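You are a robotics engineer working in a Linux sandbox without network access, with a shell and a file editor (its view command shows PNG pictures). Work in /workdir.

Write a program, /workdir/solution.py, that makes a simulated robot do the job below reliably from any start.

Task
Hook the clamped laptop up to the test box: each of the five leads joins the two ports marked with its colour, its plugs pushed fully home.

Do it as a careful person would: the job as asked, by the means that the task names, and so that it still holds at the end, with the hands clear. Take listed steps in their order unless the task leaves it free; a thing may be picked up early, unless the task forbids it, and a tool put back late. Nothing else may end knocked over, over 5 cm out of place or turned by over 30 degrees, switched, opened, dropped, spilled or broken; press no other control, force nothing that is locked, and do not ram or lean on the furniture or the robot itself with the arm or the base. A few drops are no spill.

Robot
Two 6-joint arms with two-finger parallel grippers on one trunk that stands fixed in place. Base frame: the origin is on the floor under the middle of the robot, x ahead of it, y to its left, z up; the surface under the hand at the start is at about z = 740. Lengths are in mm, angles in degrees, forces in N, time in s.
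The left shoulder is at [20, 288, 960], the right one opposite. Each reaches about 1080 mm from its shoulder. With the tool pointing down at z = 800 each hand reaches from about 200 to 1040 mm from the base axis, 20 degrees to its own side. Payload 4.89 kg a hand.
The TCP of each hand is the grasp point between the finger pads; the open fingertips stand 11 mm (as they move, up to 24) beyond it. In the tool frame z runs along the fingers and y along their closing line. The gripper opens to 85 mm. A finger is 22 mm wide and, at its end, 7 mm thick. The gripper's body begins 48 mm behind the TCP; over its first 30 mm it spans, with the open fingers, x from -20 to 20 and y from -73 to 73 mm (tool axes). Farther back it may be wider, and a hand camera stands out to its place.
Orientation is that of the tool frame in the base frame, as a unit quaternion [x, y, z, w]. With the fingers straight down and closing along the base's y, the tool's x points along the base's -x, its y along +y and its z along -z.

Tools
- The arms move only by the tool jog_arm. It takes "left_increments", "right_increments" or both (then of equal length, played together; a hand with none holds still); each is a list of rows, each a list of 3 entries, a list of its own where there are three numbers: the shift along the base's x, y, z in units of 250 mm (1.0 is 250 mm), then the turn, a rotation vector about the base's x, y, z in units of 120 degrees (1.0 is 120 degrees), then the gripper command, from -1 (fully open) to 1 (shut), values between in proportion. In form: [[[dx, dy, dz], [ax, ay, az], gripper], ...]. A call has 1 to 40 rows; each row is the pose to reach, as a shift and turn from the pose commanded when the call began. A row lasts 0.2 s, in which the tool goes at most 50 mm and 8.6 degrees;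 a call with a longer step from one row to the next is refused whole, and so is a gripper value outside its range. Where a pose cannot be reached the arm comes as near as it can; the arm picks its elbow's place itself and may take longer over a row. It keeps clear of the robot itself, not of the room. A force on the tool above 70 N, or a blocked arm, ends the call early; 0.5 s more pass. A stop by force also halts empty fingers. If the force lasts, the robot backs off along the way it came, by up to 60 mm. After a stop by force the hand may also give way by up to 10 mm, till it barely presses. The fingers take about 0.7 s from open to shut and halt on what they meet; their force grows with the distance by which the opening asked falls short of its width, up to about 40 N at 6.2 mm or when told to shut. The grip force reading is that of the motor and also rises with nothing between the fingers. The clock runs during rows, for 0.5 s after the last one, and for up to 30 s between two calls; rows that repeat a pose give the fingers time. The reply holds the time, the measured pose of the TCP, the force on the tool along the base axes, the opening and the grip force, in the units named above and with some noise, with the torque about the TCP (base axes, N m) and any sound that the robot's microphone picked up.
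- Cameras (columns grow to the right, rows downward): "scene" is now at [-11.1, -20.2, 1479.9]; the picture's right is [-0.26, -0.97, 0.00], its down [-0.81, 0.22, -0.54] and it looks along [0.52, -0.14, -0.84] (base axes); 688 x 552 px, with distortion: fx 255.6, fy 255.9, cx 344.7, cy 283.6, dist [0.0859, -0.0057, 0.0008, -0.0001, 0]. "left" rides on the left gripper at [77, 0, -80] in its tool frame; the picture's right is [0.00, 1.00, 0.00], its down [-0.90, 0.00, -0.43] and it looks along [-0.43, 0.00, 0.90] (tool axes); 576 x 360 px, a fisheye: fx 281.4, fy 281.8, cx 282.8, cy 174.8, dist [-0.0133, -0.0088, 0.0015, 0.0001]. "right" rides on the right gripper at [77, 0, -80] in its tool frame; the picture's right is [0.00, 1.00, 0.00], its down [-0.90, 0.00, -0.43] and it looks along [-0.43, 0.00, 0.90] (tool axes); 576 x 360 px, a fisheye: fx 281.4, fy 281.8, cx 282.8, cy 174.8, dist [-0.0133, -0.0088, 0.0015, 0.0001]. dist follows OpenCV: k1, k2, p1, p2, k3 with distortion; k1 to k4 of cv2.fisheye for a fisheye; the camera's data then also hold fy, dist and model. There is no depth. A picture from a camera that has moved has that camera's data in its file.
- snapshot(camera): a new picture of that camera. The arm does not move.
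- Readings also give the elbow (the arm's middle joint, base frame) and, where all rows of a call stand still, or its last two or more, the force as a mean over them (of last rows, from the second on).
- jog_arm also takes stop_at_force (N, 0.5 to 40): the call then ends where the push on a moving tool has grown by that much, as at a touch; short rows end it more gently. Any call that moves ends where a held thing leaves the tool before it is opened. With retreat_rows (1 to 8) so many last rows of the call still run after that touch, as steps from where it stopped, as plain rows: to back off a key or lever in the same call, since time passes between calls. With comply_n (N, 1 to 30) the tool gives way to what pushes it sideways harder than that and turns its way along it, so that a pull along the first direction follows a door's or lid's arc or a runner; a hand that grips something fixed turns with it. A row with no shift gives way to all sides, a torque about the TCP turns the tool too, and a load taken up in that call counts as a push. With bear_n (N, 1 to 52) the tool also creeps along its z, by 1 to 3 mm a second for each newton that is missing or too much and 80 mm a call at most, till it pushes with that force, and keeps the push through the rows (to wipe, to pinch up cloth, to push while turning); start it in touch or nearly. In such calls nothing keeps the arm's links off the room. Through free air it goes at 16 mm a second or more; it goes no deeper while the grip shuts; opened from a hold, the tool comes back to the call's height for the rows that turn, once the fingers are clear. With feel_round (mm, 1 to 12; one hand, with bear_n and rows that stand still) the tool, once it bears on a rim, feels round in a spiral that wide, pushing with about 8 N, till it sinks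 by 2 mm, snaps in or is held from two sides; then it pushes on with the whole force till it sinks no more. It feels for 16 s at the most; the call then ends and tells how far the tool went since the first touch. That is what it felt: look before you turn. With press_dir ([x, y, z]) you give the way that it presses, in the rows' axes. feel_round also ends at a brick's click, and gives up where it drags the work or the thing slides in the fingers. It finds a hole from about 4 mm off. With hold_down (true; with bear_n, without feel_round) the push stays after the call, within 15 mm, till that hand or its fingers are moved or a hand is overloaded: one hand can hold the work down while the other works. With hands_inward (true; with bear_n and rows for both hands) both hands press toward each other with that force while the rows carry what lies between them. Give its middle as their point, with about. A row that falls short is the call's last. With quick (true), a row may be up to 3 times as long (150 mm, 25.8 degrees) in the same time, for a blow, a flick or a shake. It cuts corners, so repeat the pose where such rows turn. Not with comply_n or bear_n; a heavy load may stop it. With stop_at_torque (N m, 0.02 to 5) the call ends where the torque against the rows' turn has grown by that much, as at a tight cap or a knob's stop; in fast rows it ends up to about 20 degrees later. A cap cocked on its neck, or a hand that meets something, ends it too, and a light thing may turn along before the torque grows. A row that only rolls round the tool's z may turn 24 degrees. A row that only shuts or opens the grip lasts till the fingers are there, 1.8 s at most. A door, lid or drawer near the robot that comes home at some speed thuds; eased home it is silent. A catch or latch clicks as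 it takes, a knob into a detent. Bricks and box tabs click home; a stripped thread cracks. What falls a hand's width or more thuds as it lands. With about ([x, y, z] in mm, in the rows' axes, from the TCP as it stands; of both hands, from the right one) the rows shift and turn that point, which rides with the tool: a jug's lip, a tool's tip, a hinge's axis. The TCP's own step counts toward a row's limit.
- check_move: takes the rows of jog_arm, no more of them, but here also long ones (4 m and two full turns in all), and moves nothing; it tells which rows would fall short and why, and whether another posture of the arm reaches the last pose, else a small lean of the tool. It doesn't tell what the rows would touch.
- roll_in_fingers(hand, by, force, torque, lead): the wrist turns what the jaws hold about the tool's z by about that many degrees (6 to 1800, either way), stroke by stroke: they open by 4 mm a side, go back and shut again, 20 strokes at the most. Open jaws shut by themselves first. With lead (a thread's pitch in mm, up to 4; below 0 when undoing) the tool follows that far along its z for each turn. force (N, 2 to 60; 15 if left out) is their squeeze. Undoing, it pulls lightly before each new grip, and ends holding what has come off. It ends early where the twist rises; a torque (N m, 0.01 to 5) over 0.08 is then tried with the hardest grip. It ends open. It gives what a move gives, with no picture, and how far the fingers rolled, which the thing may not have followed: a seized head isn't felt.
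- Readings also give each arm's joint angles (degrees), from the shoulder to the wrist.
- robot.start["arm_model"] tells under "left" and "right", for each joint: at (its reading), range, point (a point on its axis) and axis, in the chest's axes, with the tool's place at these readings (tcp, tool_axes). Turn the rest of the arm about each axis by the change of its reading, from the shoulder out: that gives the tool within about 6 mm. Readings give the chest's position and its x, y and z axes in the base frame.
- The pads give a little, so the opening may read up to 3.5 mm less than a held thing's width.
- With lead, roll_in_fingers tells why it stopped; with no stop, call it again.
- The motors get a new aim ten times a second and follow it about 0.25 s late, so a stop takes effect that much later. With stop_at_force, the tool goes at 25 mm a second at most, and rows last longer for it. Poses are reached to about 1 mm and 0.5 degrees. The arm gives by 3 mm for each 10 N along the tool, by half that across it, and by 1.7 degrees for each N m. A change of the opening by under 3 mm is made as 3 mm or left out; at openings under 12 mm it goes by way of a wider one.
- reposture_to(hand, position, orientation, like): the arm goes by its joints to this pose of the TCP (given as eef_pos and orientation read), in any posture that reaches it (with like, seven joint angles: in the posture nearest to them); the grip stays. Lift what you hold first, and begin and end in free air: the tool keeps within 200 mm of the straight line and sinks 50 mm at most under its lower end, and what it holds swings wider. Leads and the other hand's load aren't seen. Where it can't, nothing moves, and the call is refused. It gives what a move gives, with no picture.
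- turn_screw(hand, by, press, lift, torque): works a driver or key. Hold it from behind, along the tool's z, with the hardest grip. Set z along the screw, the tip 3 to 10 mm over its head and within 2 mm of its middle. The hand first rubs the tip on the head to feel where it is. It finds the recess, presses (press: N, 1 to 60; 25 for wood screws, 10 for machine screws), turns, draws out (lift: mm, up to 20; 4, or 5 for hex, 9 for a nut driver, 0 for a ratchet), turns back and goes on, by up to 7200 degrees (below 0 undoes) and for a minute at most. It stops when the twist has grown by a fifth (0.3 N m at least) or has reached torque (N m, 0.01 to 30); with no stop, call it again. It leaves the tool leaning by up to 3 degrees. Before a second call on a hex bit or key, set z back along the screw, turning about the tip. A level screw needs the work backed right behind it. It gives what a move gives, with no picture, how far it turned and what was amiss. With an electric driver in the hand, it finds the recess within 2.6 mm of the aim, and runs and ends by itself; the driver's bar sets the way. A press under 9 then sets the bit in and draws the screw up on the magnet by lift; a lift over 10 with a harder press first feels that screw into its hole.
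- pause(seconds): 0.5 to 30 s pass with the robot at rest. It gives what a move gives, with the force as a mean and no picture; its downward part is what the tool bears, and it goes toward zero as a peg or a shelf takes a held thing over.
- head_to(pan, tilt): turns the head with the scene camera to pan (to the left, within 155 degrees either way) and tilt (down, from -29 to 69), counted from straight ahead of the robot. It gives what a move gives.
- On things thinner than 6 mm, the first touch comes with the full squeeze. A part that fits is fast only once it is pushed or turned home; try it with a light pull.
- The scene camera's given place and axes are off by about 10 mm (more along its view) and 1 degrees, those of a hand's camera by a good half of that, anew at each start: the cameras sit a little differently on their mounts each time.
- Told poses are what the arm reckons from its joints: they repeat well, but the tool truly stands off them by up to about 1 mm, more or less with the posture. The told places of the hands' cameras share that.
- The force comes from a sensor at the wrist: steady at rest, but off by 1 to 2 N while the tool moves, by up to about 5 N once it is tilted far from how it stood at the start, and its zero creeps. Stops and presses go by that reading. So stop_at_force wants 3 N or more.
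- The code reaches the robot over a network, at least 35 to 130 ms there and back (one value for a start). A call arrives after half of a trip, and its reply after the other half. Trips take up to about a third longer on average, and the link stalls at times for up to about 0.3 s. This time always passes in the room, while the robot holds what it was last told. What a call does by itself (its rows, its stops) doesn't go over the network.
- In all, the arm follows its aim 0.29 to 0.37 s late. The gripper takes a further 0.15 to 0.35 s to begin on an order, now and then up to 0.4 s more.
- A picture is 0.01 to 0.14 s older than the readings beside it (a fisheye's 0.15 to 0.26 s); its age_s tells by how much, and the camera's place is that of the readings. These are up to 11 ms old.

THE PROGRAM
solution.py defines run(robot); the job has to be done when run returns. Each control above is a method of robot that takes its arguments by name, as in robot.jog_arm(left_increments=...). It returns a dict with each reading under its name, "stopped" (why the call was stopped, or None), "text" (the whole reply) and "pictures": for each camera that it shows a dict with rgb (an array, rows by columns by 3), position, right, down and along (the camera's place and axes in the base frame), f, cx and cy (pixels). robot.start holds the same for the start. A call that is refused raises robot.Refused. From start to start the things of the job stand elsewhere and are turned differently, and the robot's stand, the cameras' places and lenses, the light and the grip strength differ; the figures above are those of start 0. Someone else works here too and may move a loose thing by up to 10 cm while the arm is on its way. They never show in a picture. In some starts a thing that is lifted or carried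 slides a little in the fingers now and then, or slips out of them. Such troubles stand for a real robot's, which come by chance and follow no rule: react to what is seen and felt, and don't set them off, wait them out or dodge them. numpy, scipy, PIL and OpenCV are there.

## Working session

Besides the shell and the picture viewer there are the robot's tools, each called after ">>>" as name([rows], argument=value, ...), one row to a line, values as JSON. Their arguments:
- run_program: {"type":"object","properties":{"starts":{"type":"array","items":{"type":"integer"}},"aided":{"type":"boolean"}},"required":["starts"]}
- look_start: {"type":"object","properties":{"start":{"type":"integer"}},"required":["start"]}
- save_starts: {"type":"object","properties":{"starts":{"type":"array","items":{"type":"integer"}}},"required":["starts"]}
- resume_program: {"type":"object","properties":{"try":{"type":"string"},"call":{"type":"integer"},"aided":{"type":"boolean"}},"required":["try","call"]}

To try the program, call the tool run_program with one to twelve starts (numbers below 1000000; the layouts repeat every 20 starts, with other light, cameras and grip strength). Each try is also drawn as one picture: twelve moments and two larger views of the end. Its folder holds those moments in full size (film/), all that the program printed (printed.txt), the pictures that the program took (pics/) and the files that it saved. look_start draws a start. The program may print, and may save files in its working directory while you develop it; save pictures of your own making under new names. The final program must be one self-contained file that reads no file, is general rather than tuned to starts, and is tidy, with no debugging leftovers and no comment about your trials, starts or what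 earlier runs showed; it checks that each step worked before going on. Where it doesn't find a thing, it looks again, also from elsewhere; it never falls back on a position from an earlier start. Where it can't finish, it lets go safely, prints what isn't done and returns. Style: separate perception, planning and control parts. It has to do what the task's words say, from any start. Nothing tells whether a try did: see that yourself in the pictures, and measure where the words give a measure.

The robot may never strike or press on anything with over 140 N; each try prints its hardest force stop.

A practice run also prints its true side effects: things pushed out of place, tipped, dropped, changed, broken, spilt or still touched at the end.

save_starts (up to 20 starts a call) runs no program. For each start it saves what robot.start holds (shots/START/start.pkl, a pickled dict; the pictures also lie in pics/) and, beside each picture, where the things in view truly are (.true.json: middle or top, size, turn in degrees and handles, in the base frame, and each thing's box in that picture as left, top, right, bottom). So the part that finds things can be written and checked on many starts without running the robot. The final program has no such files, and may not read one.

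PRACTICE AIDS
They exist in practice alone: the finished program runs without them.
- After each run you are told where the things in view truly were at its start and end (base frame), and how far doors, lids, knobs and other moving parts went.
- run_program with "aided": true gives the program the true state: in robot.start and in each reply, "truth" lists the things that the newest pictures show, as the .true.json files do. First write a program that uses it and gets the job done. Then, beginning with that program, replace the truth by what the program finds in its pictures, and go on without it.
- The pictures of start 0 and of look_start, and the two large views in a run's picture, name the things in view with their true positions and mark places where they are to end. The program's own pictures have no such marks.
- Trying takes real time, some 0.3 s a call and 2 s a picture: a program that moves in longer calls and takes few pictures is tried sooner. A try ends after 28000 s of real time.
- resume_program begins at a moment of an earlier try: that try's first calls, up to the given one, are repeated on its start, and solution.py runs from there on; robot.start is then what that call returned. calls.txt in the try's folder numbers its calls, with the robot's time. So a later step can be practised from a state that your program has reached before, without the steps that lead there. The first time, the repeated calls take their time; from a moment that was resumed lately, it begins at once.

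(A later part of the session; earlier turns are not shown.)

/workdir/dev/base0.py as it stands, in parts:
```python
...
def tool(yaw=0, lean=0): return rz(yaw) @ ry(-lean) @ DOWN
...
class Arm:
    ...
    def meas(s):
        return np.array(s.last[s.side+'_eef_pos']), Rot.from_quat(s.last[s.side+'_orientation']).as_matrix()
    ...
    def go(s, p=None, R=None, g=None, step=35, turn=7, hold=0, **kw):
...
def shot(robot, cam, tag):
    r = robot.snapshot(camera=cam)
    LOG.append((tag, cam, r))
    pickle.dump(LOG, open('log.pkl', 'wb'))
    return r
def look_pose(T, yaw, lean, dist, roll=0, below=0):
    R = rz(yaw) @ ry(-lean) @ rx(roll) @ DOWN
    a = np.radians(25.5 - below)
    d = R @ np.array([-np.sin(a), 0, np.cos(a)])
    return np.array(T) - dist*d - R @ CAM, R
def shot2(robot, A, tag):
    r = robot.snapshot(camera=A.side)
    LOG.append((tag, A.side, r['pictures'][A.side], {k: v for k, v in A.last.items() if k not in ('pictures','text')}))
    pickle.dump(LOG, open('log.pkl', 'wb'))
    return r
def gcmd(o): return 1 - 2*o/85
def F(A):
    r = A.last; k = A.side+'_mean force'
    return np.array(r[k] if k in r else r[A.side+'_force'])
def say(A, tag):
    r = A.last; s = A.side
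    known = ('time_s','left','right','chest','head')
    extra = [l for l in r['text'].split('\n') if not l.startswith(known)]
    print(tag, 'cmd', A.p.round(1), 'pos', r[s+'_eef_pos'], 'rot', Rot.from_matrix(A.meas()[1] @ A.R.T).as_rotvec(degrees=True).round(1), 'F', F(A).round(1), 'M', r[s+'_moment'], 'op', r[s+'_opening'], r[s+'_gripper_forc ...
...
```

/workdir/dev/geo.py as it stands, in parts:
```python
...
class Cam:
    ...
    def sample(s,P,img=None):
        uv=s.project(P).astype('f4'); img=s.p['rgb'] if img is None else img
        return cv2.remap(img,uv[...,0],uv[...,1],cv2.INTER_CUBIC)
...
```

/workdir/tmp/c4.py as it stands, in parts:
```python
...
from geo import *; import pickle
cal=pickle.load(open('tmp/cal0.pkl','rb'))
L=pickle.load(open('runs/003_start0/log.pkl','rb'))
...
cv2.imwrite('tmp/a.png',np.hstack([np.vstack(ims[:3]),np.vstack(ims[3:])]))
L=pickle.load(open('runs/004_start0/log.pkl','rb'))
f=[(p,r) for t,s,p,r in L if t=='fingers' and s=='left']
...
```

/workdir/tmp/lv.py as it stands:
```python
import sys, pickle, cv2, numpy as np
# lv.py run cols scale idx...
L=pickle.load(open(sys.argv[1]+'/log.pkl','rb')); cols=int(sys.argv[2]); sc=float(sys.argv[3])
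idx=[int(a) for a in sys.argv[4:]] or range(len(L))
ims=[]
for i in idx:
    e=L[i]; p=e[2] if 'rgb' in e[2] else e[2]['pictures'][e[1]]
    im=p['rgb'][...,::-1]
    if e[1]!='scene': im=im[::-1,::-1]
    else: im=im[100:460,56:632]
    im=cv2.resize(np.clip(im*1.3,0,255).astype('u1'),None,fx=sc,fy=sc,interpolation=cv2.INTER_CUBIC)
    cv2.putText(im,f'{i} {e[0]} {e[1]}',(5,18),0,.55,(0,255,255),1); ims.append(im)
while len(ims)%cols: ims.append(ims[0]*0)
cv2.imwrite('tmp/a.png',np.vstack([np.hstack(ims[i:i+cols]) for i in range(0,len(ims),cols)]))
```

>>> resume_program(try="runs/005_start0", call=20, aided=true)

```text
start 0: the program ran to its end; ended at 155 s after 91 calls; force stops 0; side effects: none; picture: runs/006_start0/film.png
truly, at the start (base frame, mm): black power lead middle [367.0, -383.0, 743.0]; black power plug middle [318.0, -230.0, 745.0], turned 26.0 degrees; black power plug middle [275.0, -251.0, 745.0], turned 26.0 degrees; yellow network lead middle [482.0, 127.0, 743.0]; yellow network plug middle [516.0, -35.0, 746.0], turned 171.0 degrees; yellow network plug middle [469.0, -27.0, 746.0], turned 171.0 degrees; blue video lead middle [533.0, -372.0, 743.0]; blue video plug middle [480.0, -222.0, 745.0], turned 28.0 degrees; blue video plug middle [437.0, -244.0, 745.0], turned 28.0 degrees; red data lead middle [295.0, 50.0, 744.0]; red data plug middle [286.0, -110.0, 744.0], turned 165.0 degrees; red data plug middle [239.0, -99.0, 744.0], turned 166.0 degrees; green sound lead middle [340.0, 81.0, 742.0]; green sound plug middle [427.0, -56.0, 745.0], turned -156.0 degrees; green sound plug middle [383.0, -76.0, 745.0], turned -156.0 degrees
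truly, at the end (base frame, mm): black power lead middle [367.0, -383.0, 743.0]; black power plug middle [318.0, -230.0, 745.0], turned 26.0 degrees; black power plug middle [275.0, -251.0, 745.0], turned 26.0 degrees; yellow network lead middle [482.0, 127.0, 743.0]; yellow network plug middle [516.0, -35.0, 746.0], turned 171.0 degrees; yellow network plug middle [469.0, -27.0, 746.0], turned 171.0 degrees; blue video lead middle [533.0, -372.0, 743.0]; blue video plug middle [480.0, -222.0, 745.0], turned 28.0 degrees; blue video plug middle [437.0, -244.0, 745.0], turned 28.0 degrees; red data lead middle [334.0, 77.0, 750.0]; red data plug middle [539.0, 37.0, 781.0], turned -90.0 degrees; red data plug middle [239.0, -98.0, 744.0], turned 170.0 degrees; green sound lead middle [340.0, 81.0, 742.0]; green sound plug middle [427.0, -56.0, 745.0], turned -156.0 degrees; green sound plug middle [383.0, -76.0, 745.0], turned -156.0 degrees
 rot [-0.3  0.1  0.3] F [-6.2  0.9 -0.4] M [-0.08, -0.22, -0.01] op 16.0 40.5 []
in cmd [526.   37.7 803.3] pos [524.1, 37.9, 802.9] rot [-0.4  0.4  0.2] F [-8.7 -1.  -1.8] M [-0.05, -0.13, -0.03] op 16.0 40.2 []
in cmd [527.   37.7 803.3] pos [525.1, 37.9, 803.1] rot [-0.4  0.3  0.2] F [-9.2 -0.3 -0.1] M [-0.05, -0.14, -0.04] op 16.0 39.8 []
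in cmd [528.   37.7 803.3] pos [525.8, 37.8, 803.0] rot [-0.3  0.3  0.2] F [-10.8   0.4   0.3] M [-0.08, -0.1, -0.05] op 16.0 39.8 []
in cmd [529.   37.7 803.3] pos [526.2, 37.8, 803.0] rot [-0.3  0.4  0.2] F [-11.5   0.6   0.3] M [-0.12, -0.1, -0.06] op 16.0 39.7 []
in cmd [530.   37.7 803.3] pos [527.6, 37.6, 803.0] rot [-0.3  0.4  0.2] F [-11.7   1.2   0.3] M [-0.16, -0.14, -0.06] op 16.0 39.8 []
in cmd [531.   37.7 803.3] pos [527.7, 37.6, 803.1] rot [-0.3  0.4  0.2] F [-13.    1.    0.5] M [-0.08, -0.09, -0.03] op 16.0 39.3 []
in cmd [532.   37.7 803.3] pos [529.8, 37.4, 803.4] rot [-0.3  0.4  0.2] F [-11.1   0.6  -0. ] M [-0.09, -0.09, -0.04] op 16.0 40.1 ['heard: snap']
in cmd [533.   37.7 803.3] pos [529.9, 37.4, 803.5] rot [-0.3  0.4  0.2] F [-12.8   0.7   0.3] M [-0.05, -0.03, -0.02] op 16.0 39.7 []
in cmd [534.   37.7 803.3] pos [530.5, 37.7, 803.2] rot [-0.4  0.7  0.1] F [-14.6  -0.3   0.5] M [-0.09, -0.01, -0.08] op 16.0 39.8 []
in cmd [535.   37.7 803.3] pos [530.6, 37.7, 803.2] rot [-0.4  0.8  0.1] F [-16.2  -0.5   0.6] M [-0.1, 0.1, -0.06] op 16.0 39.8 []
in cmd [536.   37.7 803.3] pos [530.6, 37.7, 803.3] rot [-0.2  0.9  0.1] F [-18.7   0.4   1.3] M [-0.09, 0.1, -0.07] op 16.0 40.3 []
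in cmd [537.   37.7 803.3] pos [530.7, 37.7, 803.4] rot [-0.2  1.  -0. ] F [-21.2   1.2   2. ] M [-0.06, 0.1, -0.04] op 16.0 39.4 []
in cmd [538.   37.7 803.3] pos [530.8, 37.6, 803.4] rot [-0.2  1.2  0.1] F [-23.7   2.    2.7] M [-0.07, 0.22, -0.05] op 16.0 39.9 []
in cmd [539.   37.7 803.3] pos [530.9, 37.7, 803.5] rot [-0.2  1.4 -0. ] F [-26.8   0.6   3. ] M [-0.1, 0.29, -0.05] op 16.0 40.2 []
in cmd [540.   37.7 803.3] pos [531.0, 37.7, 803.6] rot [-0.2  1.5  0.1] F [-29.6   1.4   3.5] M [-0.03, 0.37, -0.01] op 16.0 39.3 []
in cmd [541.   37.7 803.3] pos [531.0, 37.6, 803.7] rot [-0.1  1.7  0.1] F [-32.4   2.3   4.1] M [-0.07, 0.4, -0.01] op 16.0 39.8 []
back cmd [531.   37.7 803.3] pos [530.4, 37.7, 803.1] rot [-0.4  0.4  0.1] F [-8.3 -1.1 -1.2] M [-0.07, -0.07, -0.08] op 16.0 39.8 []
open cmd [531.   37.7 803.3] pos [530.5, 37.7, 803.1] rot [-0.5  0.5  0. ] F [-2.5  0.4  0. ] M [-0.04, -0.29, -0.01] op 25.5 0.0 []
```

```bash
cd /workdir; grep -v ^stopped runs/006_start0/printed.txt | cut -c1-170 | head -26; python3 tmp/lv.py runs/006_start0 3 1.0
```

```text
pre cmd [515.   37.7 803.3] pos [514.2, 38.1, 803.0] rot [ 0.2 -0.1  0. ] F [-2.5  0.7 -0.1] M [-0.12, -0.39, -0.06] op 16.0 39.7 []
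0 0 cmd [521.8  37.9 803.2] pos [521.8, 37.9, 803.2] rot [ 0.1 -0.   0. ] F [-1.6  0.6 -0.1] M [-0.11, -0.35, -0.06] op 16.0 39.4 []
0 0.7 cmd [525.   37.7 804. ] pos [523.6, 37.6, 803.8] rot [-0.1  0.3 -0. ] F [-5.3  0.8 -2.2] M [-0.05, -0.23, -0.01] op 16.0 38.9 []
0 1.4 cmd [525.   37.7 804.7] pos [523.6, 37.5, 804.1] rot [-0.1  0.3 -0. ] F [-4.7  1.  -2.1] M [-0.03, -0.2, 0.0] op 16.0 40.0 []
0 2.1 cmd [525.   37.7 805.4] pos [523.5, 37.3, 805.3] rot [-0.1  0.2 -0. ] F [-4.8  1.   0.2] M [-0.12, -0.24, -0.03] op 16.0 40.1 []
0 2.8 cmd [525.   37.7 806.1] pos [524.0, 37.6, 805.4] rot [-0.1  0.2  0.1] F [-5.4  1.  -0.1] M [0.02, -0.23, 0.01] op 16.0 40.0 []
0 -0.7 cmd [521.6  37.4 802.5] pos [521.6, 37.3, 802.5] rot [0. 0. 0.] F [-2.6  0.1 -0. ] M [-0.04, -0.26, -0.02] op 16.0 40.1 []
0 -1.4 cmd [521.7  37.6 802.3] pos [521.7, 37.6, 802.3] rot [0. 0. 0.] F [-2.4  0.4  0.1] M [0.02, -0.25, 0.0] op 16.0 39.9 []
0 -2.1 cmd [521.7  37.5 800.8] pos [521.7, 37.5, 800.8] rot [-0.1  0.1 -0. ] F [-2.7  0.3 -0.1] M [-0.07, -0.24, -0.03] op 16.0 39.3 []
0 -2.8 cmd [521.8  38.1 800.9] pos [521.8, 38.1, 800.9] rot [0. 0. 0.] F [-2.8  0.8 -0.6] M [-0.09, -0.36, -0.02] op 16.0 39.7 []
0.7 0 cmd [521.7  38.3 802.5] pos [521.7, 38.3, 802.5] rot [0. 0. 0.] F [-3.   0.4 -0.2] M [-0.07, -0.31, -0.03] op 16.0 39.8 []
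1.4 0 cmd [522.   38.8 803.4] pos [521.9, 38.8, 803.4] rot [0. 0. 0.] F [-2.4 -0.1 -0.2] M [-0.06, -0.34, -0.04] op 16.0 39.7 []
2.1 0 cmd [521.5  39.8 803.6] pos [521.5, 39.8, 803.6] rot [0. 0. 0.] F [-2.4  0.5 -0.2] M [-0.11, -0.29, -0.04] op 16.0 39.7 []
-0.7 0 cmd [522.3  36.9 803.8] pos [522.3, 36.9, 803.8] rot [0. 0. 0.] F [-1.2  0.   0.4] M [-0.03, -0.36, -0.01] op 16.0 40.1 []
-1.4 0 cmd [522.3  36.9 802.8] pos [522.1, 36.9, 802.8] rot [0.1 0.1 0. ] F [-1.2  0.3 -0.1] M [-0.04, -0.28, -0.02] op 16.0 39.8 []
-2.1 0 cmd [521.5  35.1 803.3] pos [521.5, 35.1, 803.3] rot [0. 0. 0.] F [-2.3  0.6 -0.1] M [-0.1, -0.26, -0.03] op 16.0 40.3 []
in cmd [519.   37.7 803.3] pos [519.1, 37.9, 803.2] rot [-0.3 -0.   0.2] F [-1.6  0.3 -0.5] M [-0.05, -0.25, -0.03] op 16.0 39.9 []
in cmd [520.   37.7 803.3] pos [520.0, 37.8, 803.3] rot [-0.3 -0.   0.2] F [-1.9  0.2 -0.3] M [-0.07, -0.24, -0.02] op 16.0 40.2 []
in cmd [521.   37.7 803.3] pos [521.3, 38.4, 802.8] rot [-0.3 -0.   0.2] F [-2.1  0.4 -1. ] M [-0.05, -0.27, -0.03] op 16.0 39.7 []
in cmd [522.   37.7 803.3] pos [521.9, 38.3, 803.0] rot [-0.3  0.1  0.2] F [-3.1  0.7 -2.5] M [-0.09, -0.16, -0.03] op 16.0 39.5 []
in cmd [523.   37.7 803.3] pos [522.8, 38.0, 802.7] rot [-0.3 -0.   0.3] F [-4.1  0.6 -1.1] M [-0.07, -0.21, -0.02] op 16.0 40.2 []
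in cmd [524.   37.7 803.3] pos [523.1, 37.9, 802.8] rot [-0.3  0.2  0.2] F [-4.8  0.6 -2.4] M [-0.06, -0.2, -0.01] op 16.0 40.2 []
in cmd [525.   37.7 803.3] pos [523.9, 37.8, 802.7] rot [-0.3  0.1  0.3] F [-6.2  0.9 -0.4] M [-0.08, -0.22, -0.01] op 16.0 40.5 []
in cmd [526.   37.7 803.3] pos [524.1, 37.9, 802.9] rot [-0.4  0.4  0.2] F [-8.7 -1.  -1.8] M [-0.05, -0.13, -0.03] op 16.0 40.2 []
in cmd [527.   37.7 803.3] pos [525.1, 37.9, 803.1] rot [-0.4  0.3  0.2] F [-9.2 -0.3 -0.1] M [-0.05, -0.14, -0.04] op 16.0 39.8 []
in cmd [528.   37.7 803.3] pos [525.8, 37.8, 803.0] rot [-0.3  0.3  0.2] F [-10.8   0.4   0.3] M [-0.08, -0.1, -0.05] op 16.0 39.8 []
```

View /workdir/tmp/a.png

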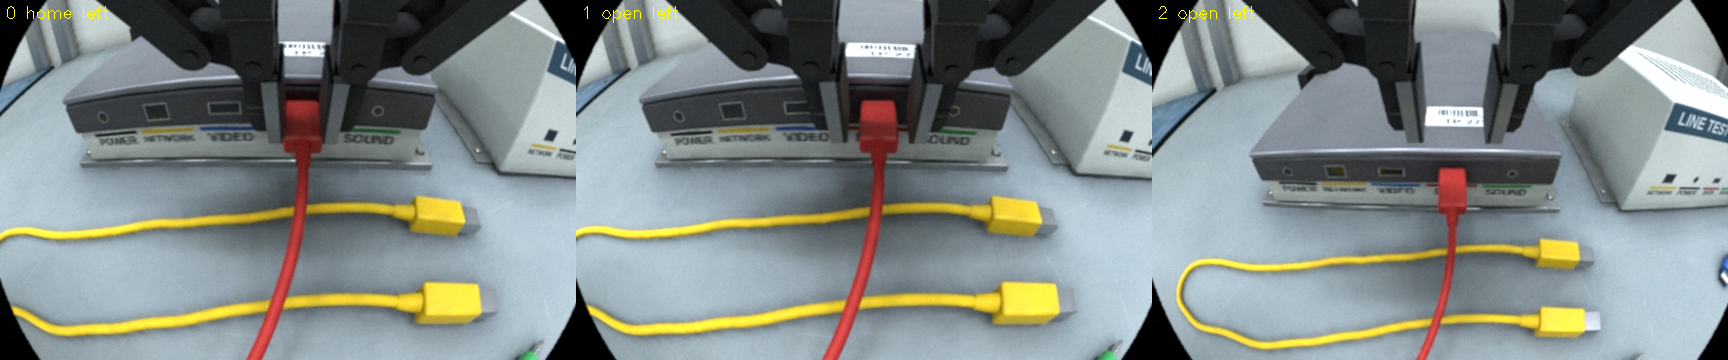

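```bash
cd /workdir; cat dev/base0.py > solution.py; cat >> solution.py <<'E'
def run(robot):
    L = Arm(robot,'left'); L.g = 1
    L.go([515,37.7,803.3], tool(0,20), hold=3); say(L,'pre')
    for dy,dz in [(0,1),(0,0),(0,-.7),(0,-1.4),(0,-2.1),(0,-2.8),(0,2),(0,3),(0,4),(0,5),(.7,1),(1.4,1),(2.1,1),(2.8,1),(-.7,1),(-1.4,1),(-2.1,1),(-2.8,1),(-3.5,1)]:
        L.go([519,37.7+dy,803.3+dz], tool(0,20), hold=2); a=L.meas()[0]
        L.go([526.5,37.7+dy,803.3+dz], step=1, hold=3)
        print(dy,dz,a,L.meas()[0],F(L).round(1),L.last['left_moment'])
        L.go([517,37.7+dy,803.3+dz], tool(0,20), step=4)
        if dz in (-2.8,5) or dy in (2.8,-3.5): L.go([505,38,803],hold=2); shot2(robot,L,'chk')
E

```

```text
(no output)
```

>>> resume_program(try="runs/005_start0", call=20, aided=true)

```text
start 0: the program ran to its end; ended at 143 s after 66 calls; force stops 0; side effects: lt data lead a is still touched; picture: runs/007_start0/film.png
truly, at the start (base frame, mm): black power lead middle [367.0, -383.0, 743.0]; black power plug middle [318.0, -230.0, 745.0], turned 26.0 degrees; black power plug middle [275.0, -251.0, 745.0], turned 26.0 degrees; yellow network lead middle [482.0, 127.0, 743.0]; yellow network plug middle [516.0, -35.0, 746.0], turned 171.0 degrees; yellow network plug middle [469.0, -27.0, 746.0], turned 171.0 degrees; blue video lead middle [533.0, -372.0, 743.0]; blue video plug middle [480.0, -222.0, 745.0], turned 28.0 degrees; blue video plug middle [437.0, -244.0, 745.0], turned 28.0 degrees; red data lead middle [295.0, 50.0, 744.0]; red data plug middle [286.0, -110.0, 744.0], turned 165.0 degrees; red data plug middle [239.0, -99.0, 744.0], turned 166.0 degrees; green sound lead middle [340.0, 81.0, 742.0]; green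 sound plug middle [427.0, -56.0, 745.0], turned -156.0 degrees; green sound plug middle [383.0, -76.0, 745.0], turned -156.0 degrees
truly, at the end (base frame, mm): black power lead middle [367.0, -383.0, 743.0]; black power plug middle [318.0, -230.0, 745.0], turned 26.0 degrees; black power plug middle [275.0, -251.0, 745.0], turned 26.0 degrees; yellow network lead middle [482.0, 127.0, 743.0]; yellow network plug middle [516.0, -35.0, 746.0], turned 171.0 degrees; yellow network plug middle [469.0, -27.0, 746.0], turned 171.0 degrees; blue video lead middle [533.0, -372.0, 743.0]; blue video plug middle [480.0, -222.0, 745.0], turned 28.0 degrees; blue video plug middle [437.0, -244.0, 745.0], turned 28.0 degrees; red data lead middle [322.0, 77.0, 749.0]; red data plug middle [514.0, 37.0, 781.0], turned -90.0 degrees; red data plug middle [239.0, -98.0, 744.0], turned 170.0 degrees; green sound lead middle [340.0, 81.0, 742.0]; green sound plug middle [427.0, -57.0, 745.0], turned -156.0 degrees; green sound plug middle [383.0, -76.0, 745.0], turned -156.0 degrees
pre cmd [515.   37.7 803.3] pos [514.2, 38.1, 803.0] rot [ 0.2 -0.1  0. ] F [-2.5  0.7 -0.1] M [-0.12, -0.39, -0.06] op 16.0 39.7 []
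0 1 [519.   37.8 804. ] [524.4  37.6 803.6] [-7.7 -0.2 -2.2] [-0.12, -0.15, -0.07]
0 0 [518.9  37.9 803.6] [524.   37.8 803.4] [-6.9 -0.1  0.6] [-0.07, -0.19, -0.04]
0 -0.7 [518.6  37.3 802.4] [524.   37.8 802.8] [-7.6 -0.8  0.5] [-0.09, -0.24, -0.06]
0 -1.4 [519.   37.9 801.9] [524.2  37.6 802.3] [-7.3 -0.1  3. ] [-0.06, -0.3, -0.04]
0 -2.1 [518.7  37.8 801.3] [523.9  37.5 801.7] [-8.2 -0.3  3.3] [-0.11, -0.33, -0.09]
0 -2.8 [518.4  37.7 800.9] [524.   37.6 801.5] [-7.  -0.1  3.7] [-0.14, -0.28, -0.09]
0 2 [518.3  37.3 805.8] [521.6  37.5 805.4] [-14.1   0.9   1.8] [-0.06, -0.1, 0.04]
0 3 [518.7  37.4 806.1] [521.6  37.5 806. ] [-14.4   1.4   1.9] [-0.11, -0.04, -0.05]
0 4 [518.4  37.3 807.1] [521.7  37.5 807. ] [-13.9   1.2   2.1] [-0.03, -0.13, -0.03]
0 5 [518.3  37.1 807.9] [521.6  37.4 807.9] [-14.1   0.4   2. ] [-0.05, -0.14, 0.04]
0.7 1 [518.8  38.6 804.1] [521.7  38.4 804.3] [-14.8   1.    2. ] [-0.02, -0.12, 0.04]
1.4 1 [518.5  39.  803.9] [521.5  39.1 804.2] [-14.1   1.    1.9] [-0.04, -0.04, 0.05]
2.1 1 [518.2  39.7 804.2] [521.5  40.  804. ] [-13.9   1.1   1.7] [-0.05, -0.05, 0.04]
2.8 1 [518.4  40.7 803.8] [521.7  40.5 803.9] [-14.5   1.4   1.9] [-0.1, -0.1, 0.02]
-0.7 1 [517.9  36.6 804.2] [524.5  37.2 803.1] [-7.9  1.6 -2. ] [-0.04, -0.14, 0.0]
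-1.4 1 [518.6  36.5 804. ] [524.   36.9 803.6] [-8.4  3.6 -1. ] [-0.02, -0.1, 0.05]
-2.1 1 [518.6  35.8 804.3] [521.9  35.6 804.4] [-14.4   1.5   1.8] [-0.04, -0.05, -0.05]
-2.8 1 [519.   34.9 804.4] [521.7  34.9 804.7] [-14.2   1.9   1.9] [-0.06, -0.02, -0.05]
-3.5 1 [518.2  34.3 804.3] [521.9  33.8 804.5] [-14.4   1.9   2. ] [-0.05, -0.05, -0.03]
```

```bash
cd /workdir; cat dev/base0.py > solution.py; cat >> solution.py <<'E'
def run(robot):
    L, R = Arm(robot,'left'), Arm(robot,'right')
    R.go([480,-500,1000], tool(0,0))
    r = robot.check_move(left_increments=[[[-1.3,-1.5,-1.2],[0,0,0],-1],[[-2,-2,-1.2],[0,0,0],-1]]); print(r)
    r = robot.check_move(left_increments=[[[-.3,0,-.2],[0,0,0],-1]]); print(r)
    r = robot.check_move(left_increments=[[[-.3,0,-.2],[0,0,1.],-1],[[-.3,0,-.2],[0,0,1.45],-1]]); print(r)
    L.go([430,60,900], tool(-90,0), hold=3)
    p,Q = look_pose([430,60,950], 90, 62, 330)
    R.go(p+[0,-50,60],Q); R.go(p,Q,hold=3)
    for o in (85,36,16):
        L.go(g=gcmd(o), hold=6); print(L.meas()); shot2(robot, R, f'front{o}')
    L.go(R=tool(0,0), hold=3); shot2(robot, R, 'side')
    L.go([480,500,1000], tool(0,0), g=-1)
    for c,yaw in (((469,-27),-99),((383,-76),-66),((286,-110),-105),((437,-244),118),((318,-230),116)):
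        for dyaw,lean,dist in ((0,-25,130),(0,20,150),(90,30,170)):
            yy = (yaw+dyaw+100)%360-100
            if yy>200: yy-=180
            if yy<-100: yy+=180
            p,Q = look_pose([*c,745], yy, lean, dist)
            p[2]=max(p[2],790)
            R.go(R.p*[1,1,0]+[0,0,900]); 
            if abs(Rot.from_matrix(Q@R.R.T).as_rotvec(degrees=True)[2])>100: R.go(R=tool(30,0))
            R.go(p*[1,1,0]+[0,0,900],Q); R.go(p,Q,hold=3); shot2(robot,R,f'plug')
    R.go(R.p*[1,1,0]+[0,0,1000]); R.go(R=tool(30,0))
    R.go([470,-60,1000], tool(0,0), hold=3); shot2(robot,R,'over')
    R.go([600,-60,1000], tool(0,0), hold=3); shot2(robot,R,'over')
    R.go([480,-500,1000], tool(0,0))
    robot.head_to(pan=0,tilt=58); shot(robot,'scene','scene')
E
```

```text
(no output)
```

>>> run_program(starts=[0], aided=true)

```text
start 0: the program ran to its end; ended at 139 s after 87 calls; force stops 0; side effects: none; picture: runs/008_start0/film.png
truly, at the start (base frame, mm): black power lead middle [367.0, -383.0, 743.0]; black power plug middle [318.0, -230.0, 745.0], turned 26.0 degrees; black power plug middle [275.0, -251.0, 745.0], turned 26.0 degrees; yellow network lead middle [482.0, 127.0, 743.0]; yellow network plug middle [516.0, -35.0, 746.0], turned 171.0 degrees; yellow network plug middle [469.0, -27.0, 746.0], turned 171.0 degrees; blue video lead middle [533.0, -372.0, 743.0]; blue video plug middle [480.0, -222.0, 745.0], turned 28.0 degrees; blue video plug middle [437.0, -244.0, 745.0], turned 28.0 degrees; red data lead middle [295.0, 50.0, 744.0]; red data plug middle [286.0, -110.0, 744.0], turned 165.0 degrees; red data plug middle [239.0, -99.0, 744.0], turned 166.0 degrees; green sound lead middle [340.0, 81.0, 742.0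]; green sound plug middle [427.0, -56.0, 745.0], turned -156.0 degrees; green sound plug middle [383.0, -76.0, 745.0], turned -156.0 degrees
truly, at the end (base frame, mm): black power lead middle [367.0, -383.0, 743.0]; black power plug middle [318.0, -230.0, 745.0], turned 26.0 degrees; black power plug middle [275.0, -251.0, 745.0], turned 26.0 degrees; yellow network lead middle [482.0, 127.0, 743.0]; yellow network plug middle [516.0, -35.0, 746.0], turned 171.0 degrees; yellow network plug middle [469.0, -27.0, 746.0], turned 171.0 degrees; blue video lead middle [533.0, -372.0, 743.0]; blue video plug middle [480.0, -222.0, 745.0], turned 28.0 degrees; blue video plug middle [437.0, -244.0, 745.0], turned 28.0 degrees; red data lead middle [295.0, 50.0, 744.0]; red data plug middle [286.0, -110.0, 744.0], turned 165.0 degrees; red data plug middle [239.0, -99.0, 744.0], turned 166.0 degrees; green sound lead middle [340.0, 81.0, 742.0]; green sound plug middle [427.0, -56.0, 745.0], turned -156.0 degrees; green sound plug middle [383.0, -76.0, 745.0], turned -156.0 degrees; label feeder middle [501.0, 820.0, 777.0], turned -90.0 degrees
lt': 90, 'foot_top_z': [740.0, 751.0]}, {'name': 'yellow network lead', 'centre': [482.0, 127.0, 743.0], 'corners': [[449.0, 243.0, 742.0], [472.0, -4.0, 746.0], [520.0, -11.0, 746.0], [481.0, 250.0, 742.0]], 'top_z': 747.0}, {'name': 'yellow network plug', 'centre': [516.0, -35.0, 746.0], 'size': [15.0, 13.0, 51.0], 'yaw': 171.0, 'tilt': 90, 'foot_top_z': [740.0, 753.0]}, {'name': 'yellow network plug', 'centre': [469.0, -27.0, 746.0], 'size': [15.0, 13.0, 51.0], 'yaw': 171.0, 'tilt': 90, 'foot_top_z': [740.0, 753.0]}, {'name': 'blue video lead', 'centre': [533.0, -372.0, 743.0], 'corners': [[448.0, -264.0, 745.0], [578.0, -487.0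, 742.0], [606.0, -468.0, 742.0], [490.0, -241.0, 745.0]], 'top_z': 746.0}, {'name': 'blue video plug', 'centre': [480.0, -222.0, 745.0], 'size': [20.0, 11.0, 49.0], 'yaw': 28.0, 'tilt': 90, 'foot_top_z': [740.0, 751.0]}, {'name': 'blue video plug', 'centre': [437.0, -244.0, 745.0], 'size': [20.0, 11.0, 49.0], 'yaw': 28.0, 'tilt': 90, 'foot_top_z': [740.0, 751.0]}, {'name': 'red data lead', 'centre': [295.0, 50.0, 744.0], 'corners': [[245.0, -77.0, 744.0], [292.0, -88.0, 744.0], [333.0, 161.0, 745.0], [296.0, 168.0, 746.0]], 'top_z': 746.0}, {'name': 'red data plug', 'centre': [286.0, -110.0, 744.0], 'size': [16.0, 9.0, 49.0], 'yaw': 165.0, 'tilt': 90, 'foot_top_z': [740.0, 749.0]}, {'name': 'red data plug', 'centre': [239.0, -99.0, 744.0], 'size': [16.0, 9.0, 49.0], 'yaw': 166.0, 'tilt': 90, 'foot_top_z': [740.0, 749.0]}, {'name': 'green sound lead', 'centre': [340.0, 81.0, 742.0], 'corners': [[274.0, 182.0, 742.0], [373.0, -54.0, 745.0], [417.0, -35.0, 745.0], [309.0, 198.0, 742.0]], 'top_z': 745.0}, {'name': 'green sound plug', 'centre': [427.0, -56.0, 745.0], 'size': [10.0, 10.0, 52.0], 'yaw': -156.0, 'tilt': 90, 'foot_top_z': [740.0, 750.0]}, {'name': 'green sound plug', 'centre': [383.0, -76.0, 745.0], 'size': [10.0, 10.0, 52.0], 'yaw': -156.0, 'tilt': 90, 'foot_top_z': [740.0, 750.0]}], 'pictures': {}}
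(array([430.1,  60.1, 899.7]), array([[-0.00141042,  0.99999001, -0.00424126],
       [ 0.999998  ,  0.00141642,  0.00141042],
       [ 0.00141642, -0.00423926, -0.99999001]]))
(array([430.1,  60.1, 899.7]), array([[-0.00141042,  0.99999001, -0.00424126],
       [ 0.999998  ,  0.00141642,  0.00141042],
       [ 0.00141642, -0.00423926, -0.99999001]]))
(array([430.1,  60.1, 899.7]), array([[-0.00141042,  0.99999001, -0.00424126],
       [ 0.999998  ,  0.00141642,  0.00141042],
       [ 0.00141642, -0.00423926, -0.99999001]]))
```

```bash
cd /workdir; R=$(ls -d runs/*|tail -1); python3 tmp/lv.py $R 2 1.4 0 1 2 3; cp tmp/a.png tmp/b.png;  python3 tmp/lv.py $R 3 1 4 5 6 7 8 9 10 11 12 13 14 15 19 20 21
```

```text
(no output)
```

View /workdir/tmp/b.png

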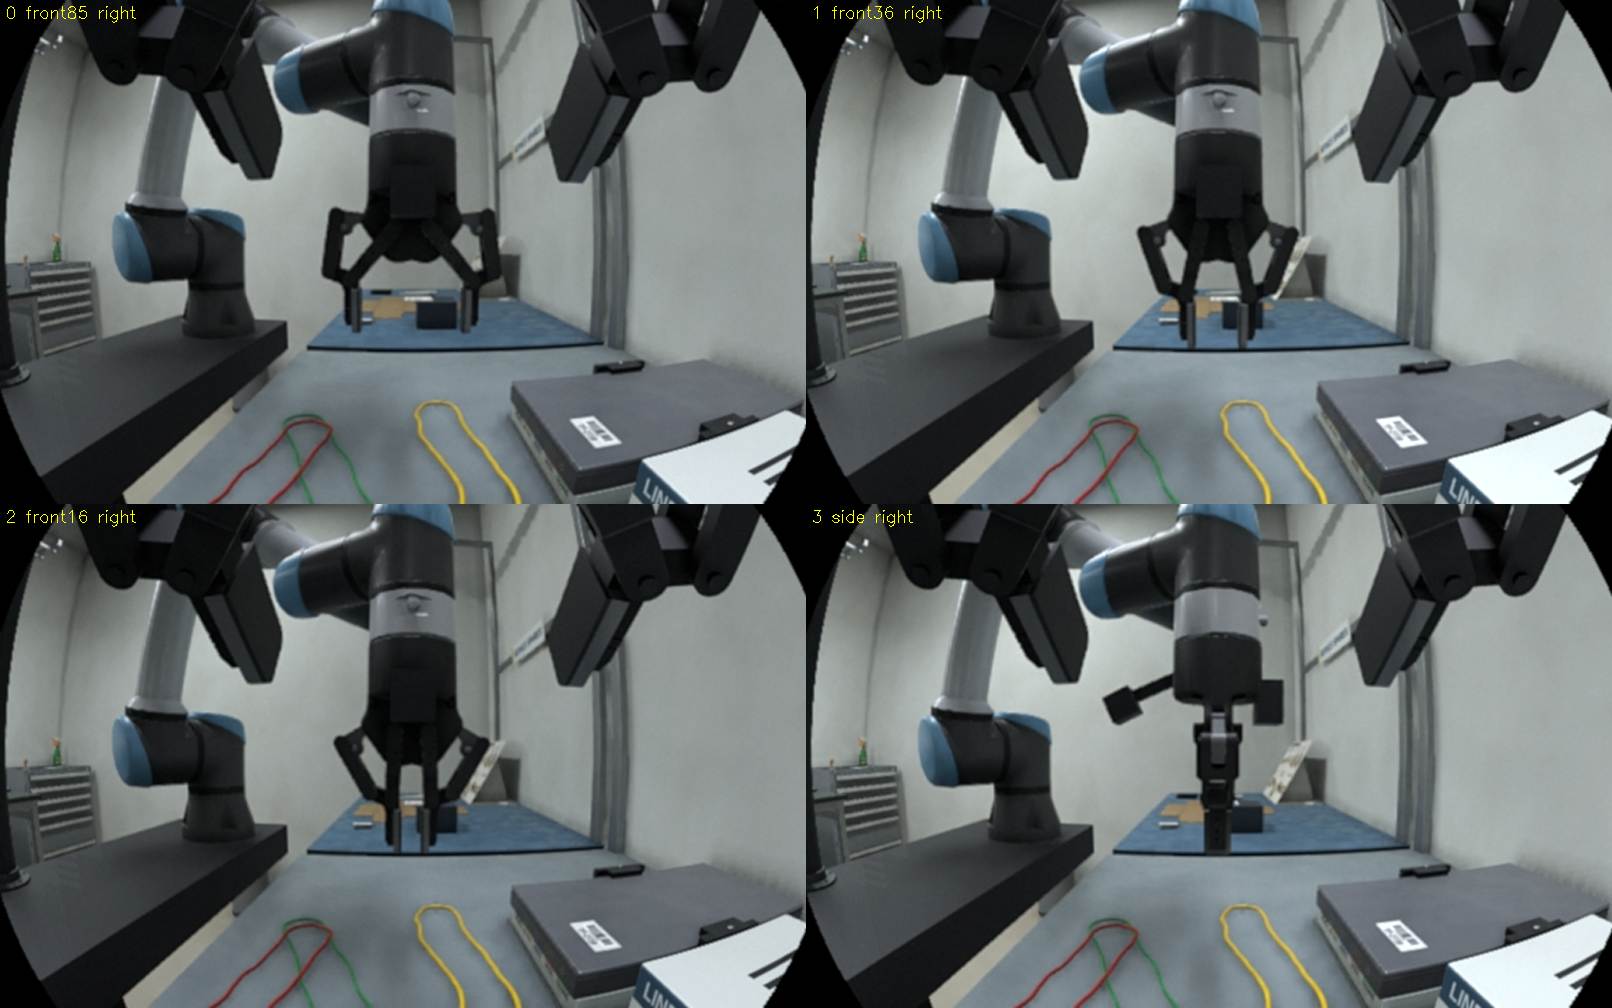

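View /workdir/tmp/a.png

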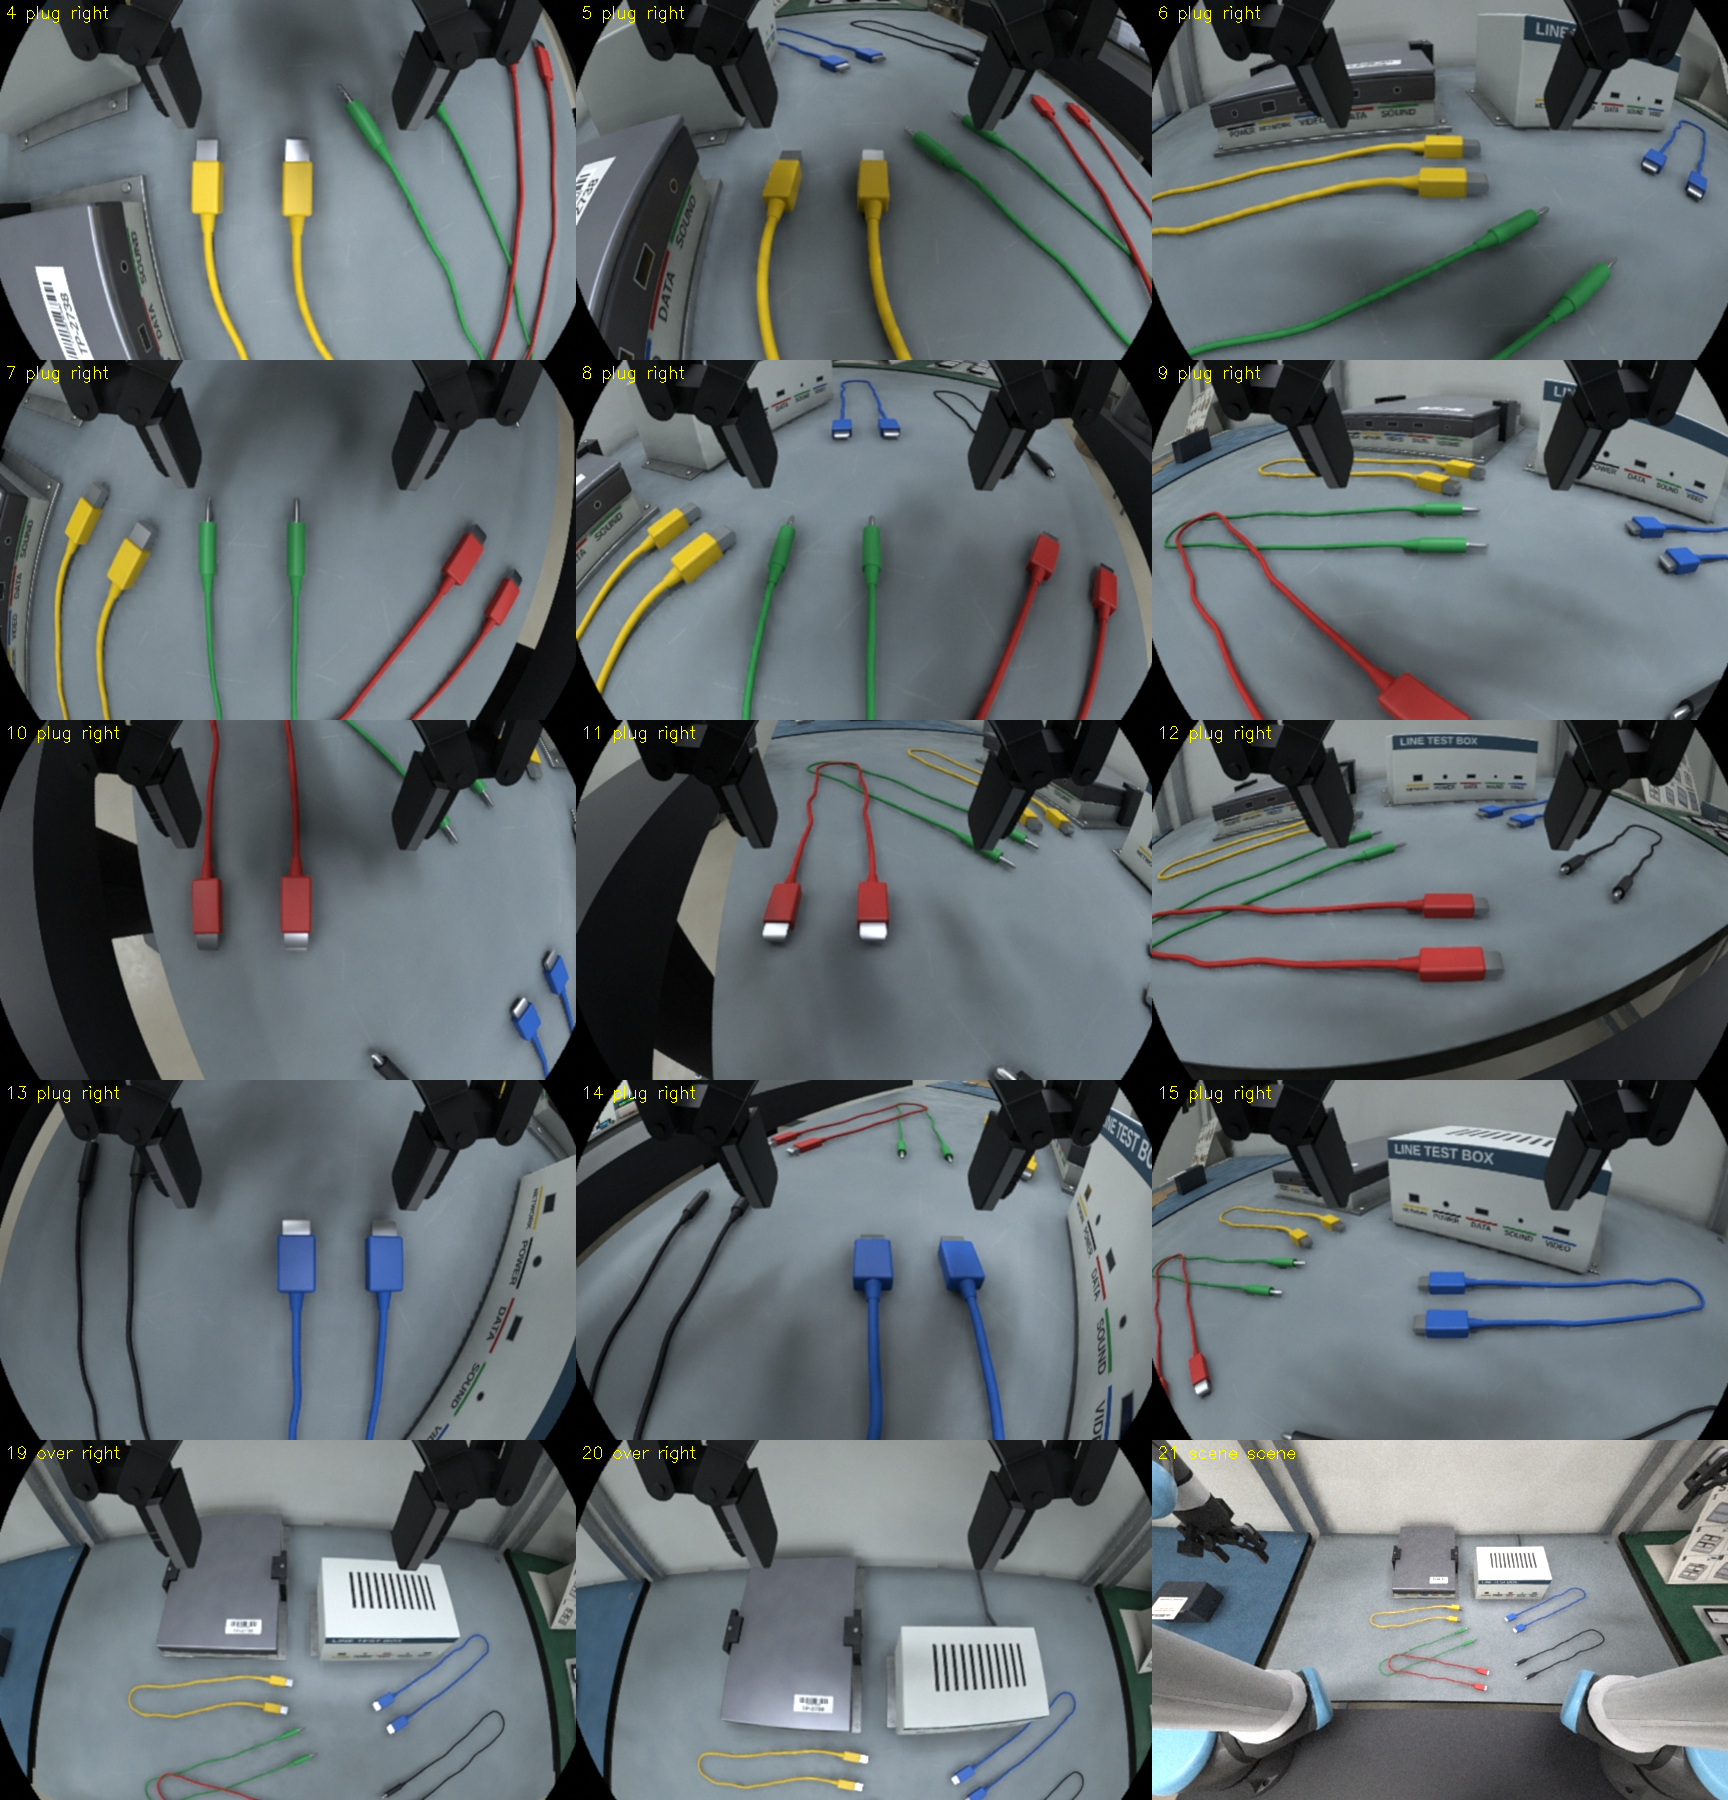

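```bash
cd /workdir; cut -c1-500 runs/008_start0/printed.txt | head -3; cat > tmp/c5.py <<'E'
import sys; sys.path.insert(0,'dev')
from geo import *; import pickle
cal=pickle.load(open('tmp/cal0.pkl','rb'))
L=pickle.load(open('runs/008_start0/log.pkl','rb'))
def grid(im,u0,v0,res,step,su=1,sv=-1):
    im=np.clip(im[...,::-1]*1.5,0,255).astype('u1').copy()
    for k in range(-1000,1000,step):
        x=int(round((k-u0)/res*su)); y=int(round((k-v0)/res*sv))
        if 0<=x<im.shape[1]: im[:,x]=(im[:,x]*.6+np.array([0,100,100])).astype('u1'); cv2.putText(im,str(k),(x-10,12),0,.35,(0,255,255))
        if 0<=y<im.shape[0]: im[y]=(im[y]*.6+np.array([0,100,100])).astype('u1'); cv2.putText(im,str(k),(0,y),0,.35,(0,255,255))
    return im
ims=[]
for i,dy in ((1,-10),(3,0)):
    cam=Cam(L[i][2],cal['right'][0])
    U,V=np.meshgrid(np.arange(-110,110,.33),np.arange(170,-40,-.33))
    ims.append(grid(cam.sample(np.stack([430+U,60+dy+0*U,900+V],-1)),-110,170,.33,20))
cv2.imwrite('tmp/b.png',np.hstack(ims))
C=pickle.load(open('runs/004_start0/log.pkl','rb'))
p=[e[2] for e in C if e[0]=='box' and e[1]=='right'][3]; cam=Cam(p,cal['right'][0])
U,V=np.meshgrid(np.arange(-140,140,.4),np.arange(130,-10,-.4))
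a=grid(cam.sample(np.stack([554.3+0*U,-219.1-U,740+V],-1)),-140,130,.4,10 if 0 else 20)
p=[e[2] for e in C if e[0]=='laptop' and e[1]=='right'][3]; cam=Cam(p,cal['right'][0])
b=grid(cam.sample(np.stack([554.1+0*U,75.8-U,740+V],-1)),-140,130,.4,20)
cam=Cam(L[20][2],cal['right'][0])
U,V=np.meshgrid(np.arange(-175,175,.5),np.arange(330,-20,-.5))
c=grid(cam.sample(np.stack([554.2+V,-219.1-U,850+0*V],-1)),-175,330,.5,20)
d=grid(cam.sample(np.stack([554.2+V,75.8-U,800+0*V],-1)),-175,330,.5,20)
cv2.imwrite('tmp/a.png',np.vstack([np.hstack([b,a]),np.hstack([d,c])]))
E
python3 tmp/c5.py
```

```text
{'stopped': None, 'text': 'left hand would fall short: row 1, 2 (row 1: the arm would meet the other arm; short by 23.0 mm and 0.0 degrees; no clear posture reaches the last pose from here)', 'left hand would fall short': 'row 1, 2 (row 1: the arm would meet the other arm; short by 23.0 mm and 0.0 degrees; no clear posture reaches the last pose from here)', 'truth': [{'name': 'black power lead', 'centre': [367.0, -383.0, 743.0], 'corners': [[285.0, -272.0, 745.0], [402.0, -495.0, 742.0], [436.0,
{'stopped': None, 'text': 'every row is in reach', 'every row is in reach': '', 'truth': [{'name': 'black power lead', 'centre': [367.0, -383.0, 743.0], 'corners': [[285.0, -272.0, 745.0], [402.0, -495.0, 742.0], [436.0, -474.0, 742.0], [329.0, -250.0, 745.0]], 'top_z': 746.0}, {'name': 'black power plug', 'centre': [318.0, -230.0, 745.0], 'size': [11.0, 11.0, 50.0], 'yaw': 26.0, 'tilt': 90, 'foot_top_z': [740.0, 751.0]}, {'name': 'black power plug', 'centre': [275.0, -251.0, 745.0], 'size': [11
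{'stopped': None, 'text': 'left hand would fall short: row 2 (row 2: joint 6 at its end (1 is at the shoulder); short by 2.0 mm and 18.0 degrees; another posture of the arm reaches the last pose)', 'left hand would fall short': 'row 2 (row 2: joint 6 at its end (1 is at the shoulder); short by 2.0 mm and 18.0 degrees; another posture of the arm reaches the last pose)', 'truth': [{'name': 'black power lead', 'centre': [367.0, -383.0, 743.0], 'corners': [[285.0, -272.0, 745.0], [402.0, -495.0, 742
```

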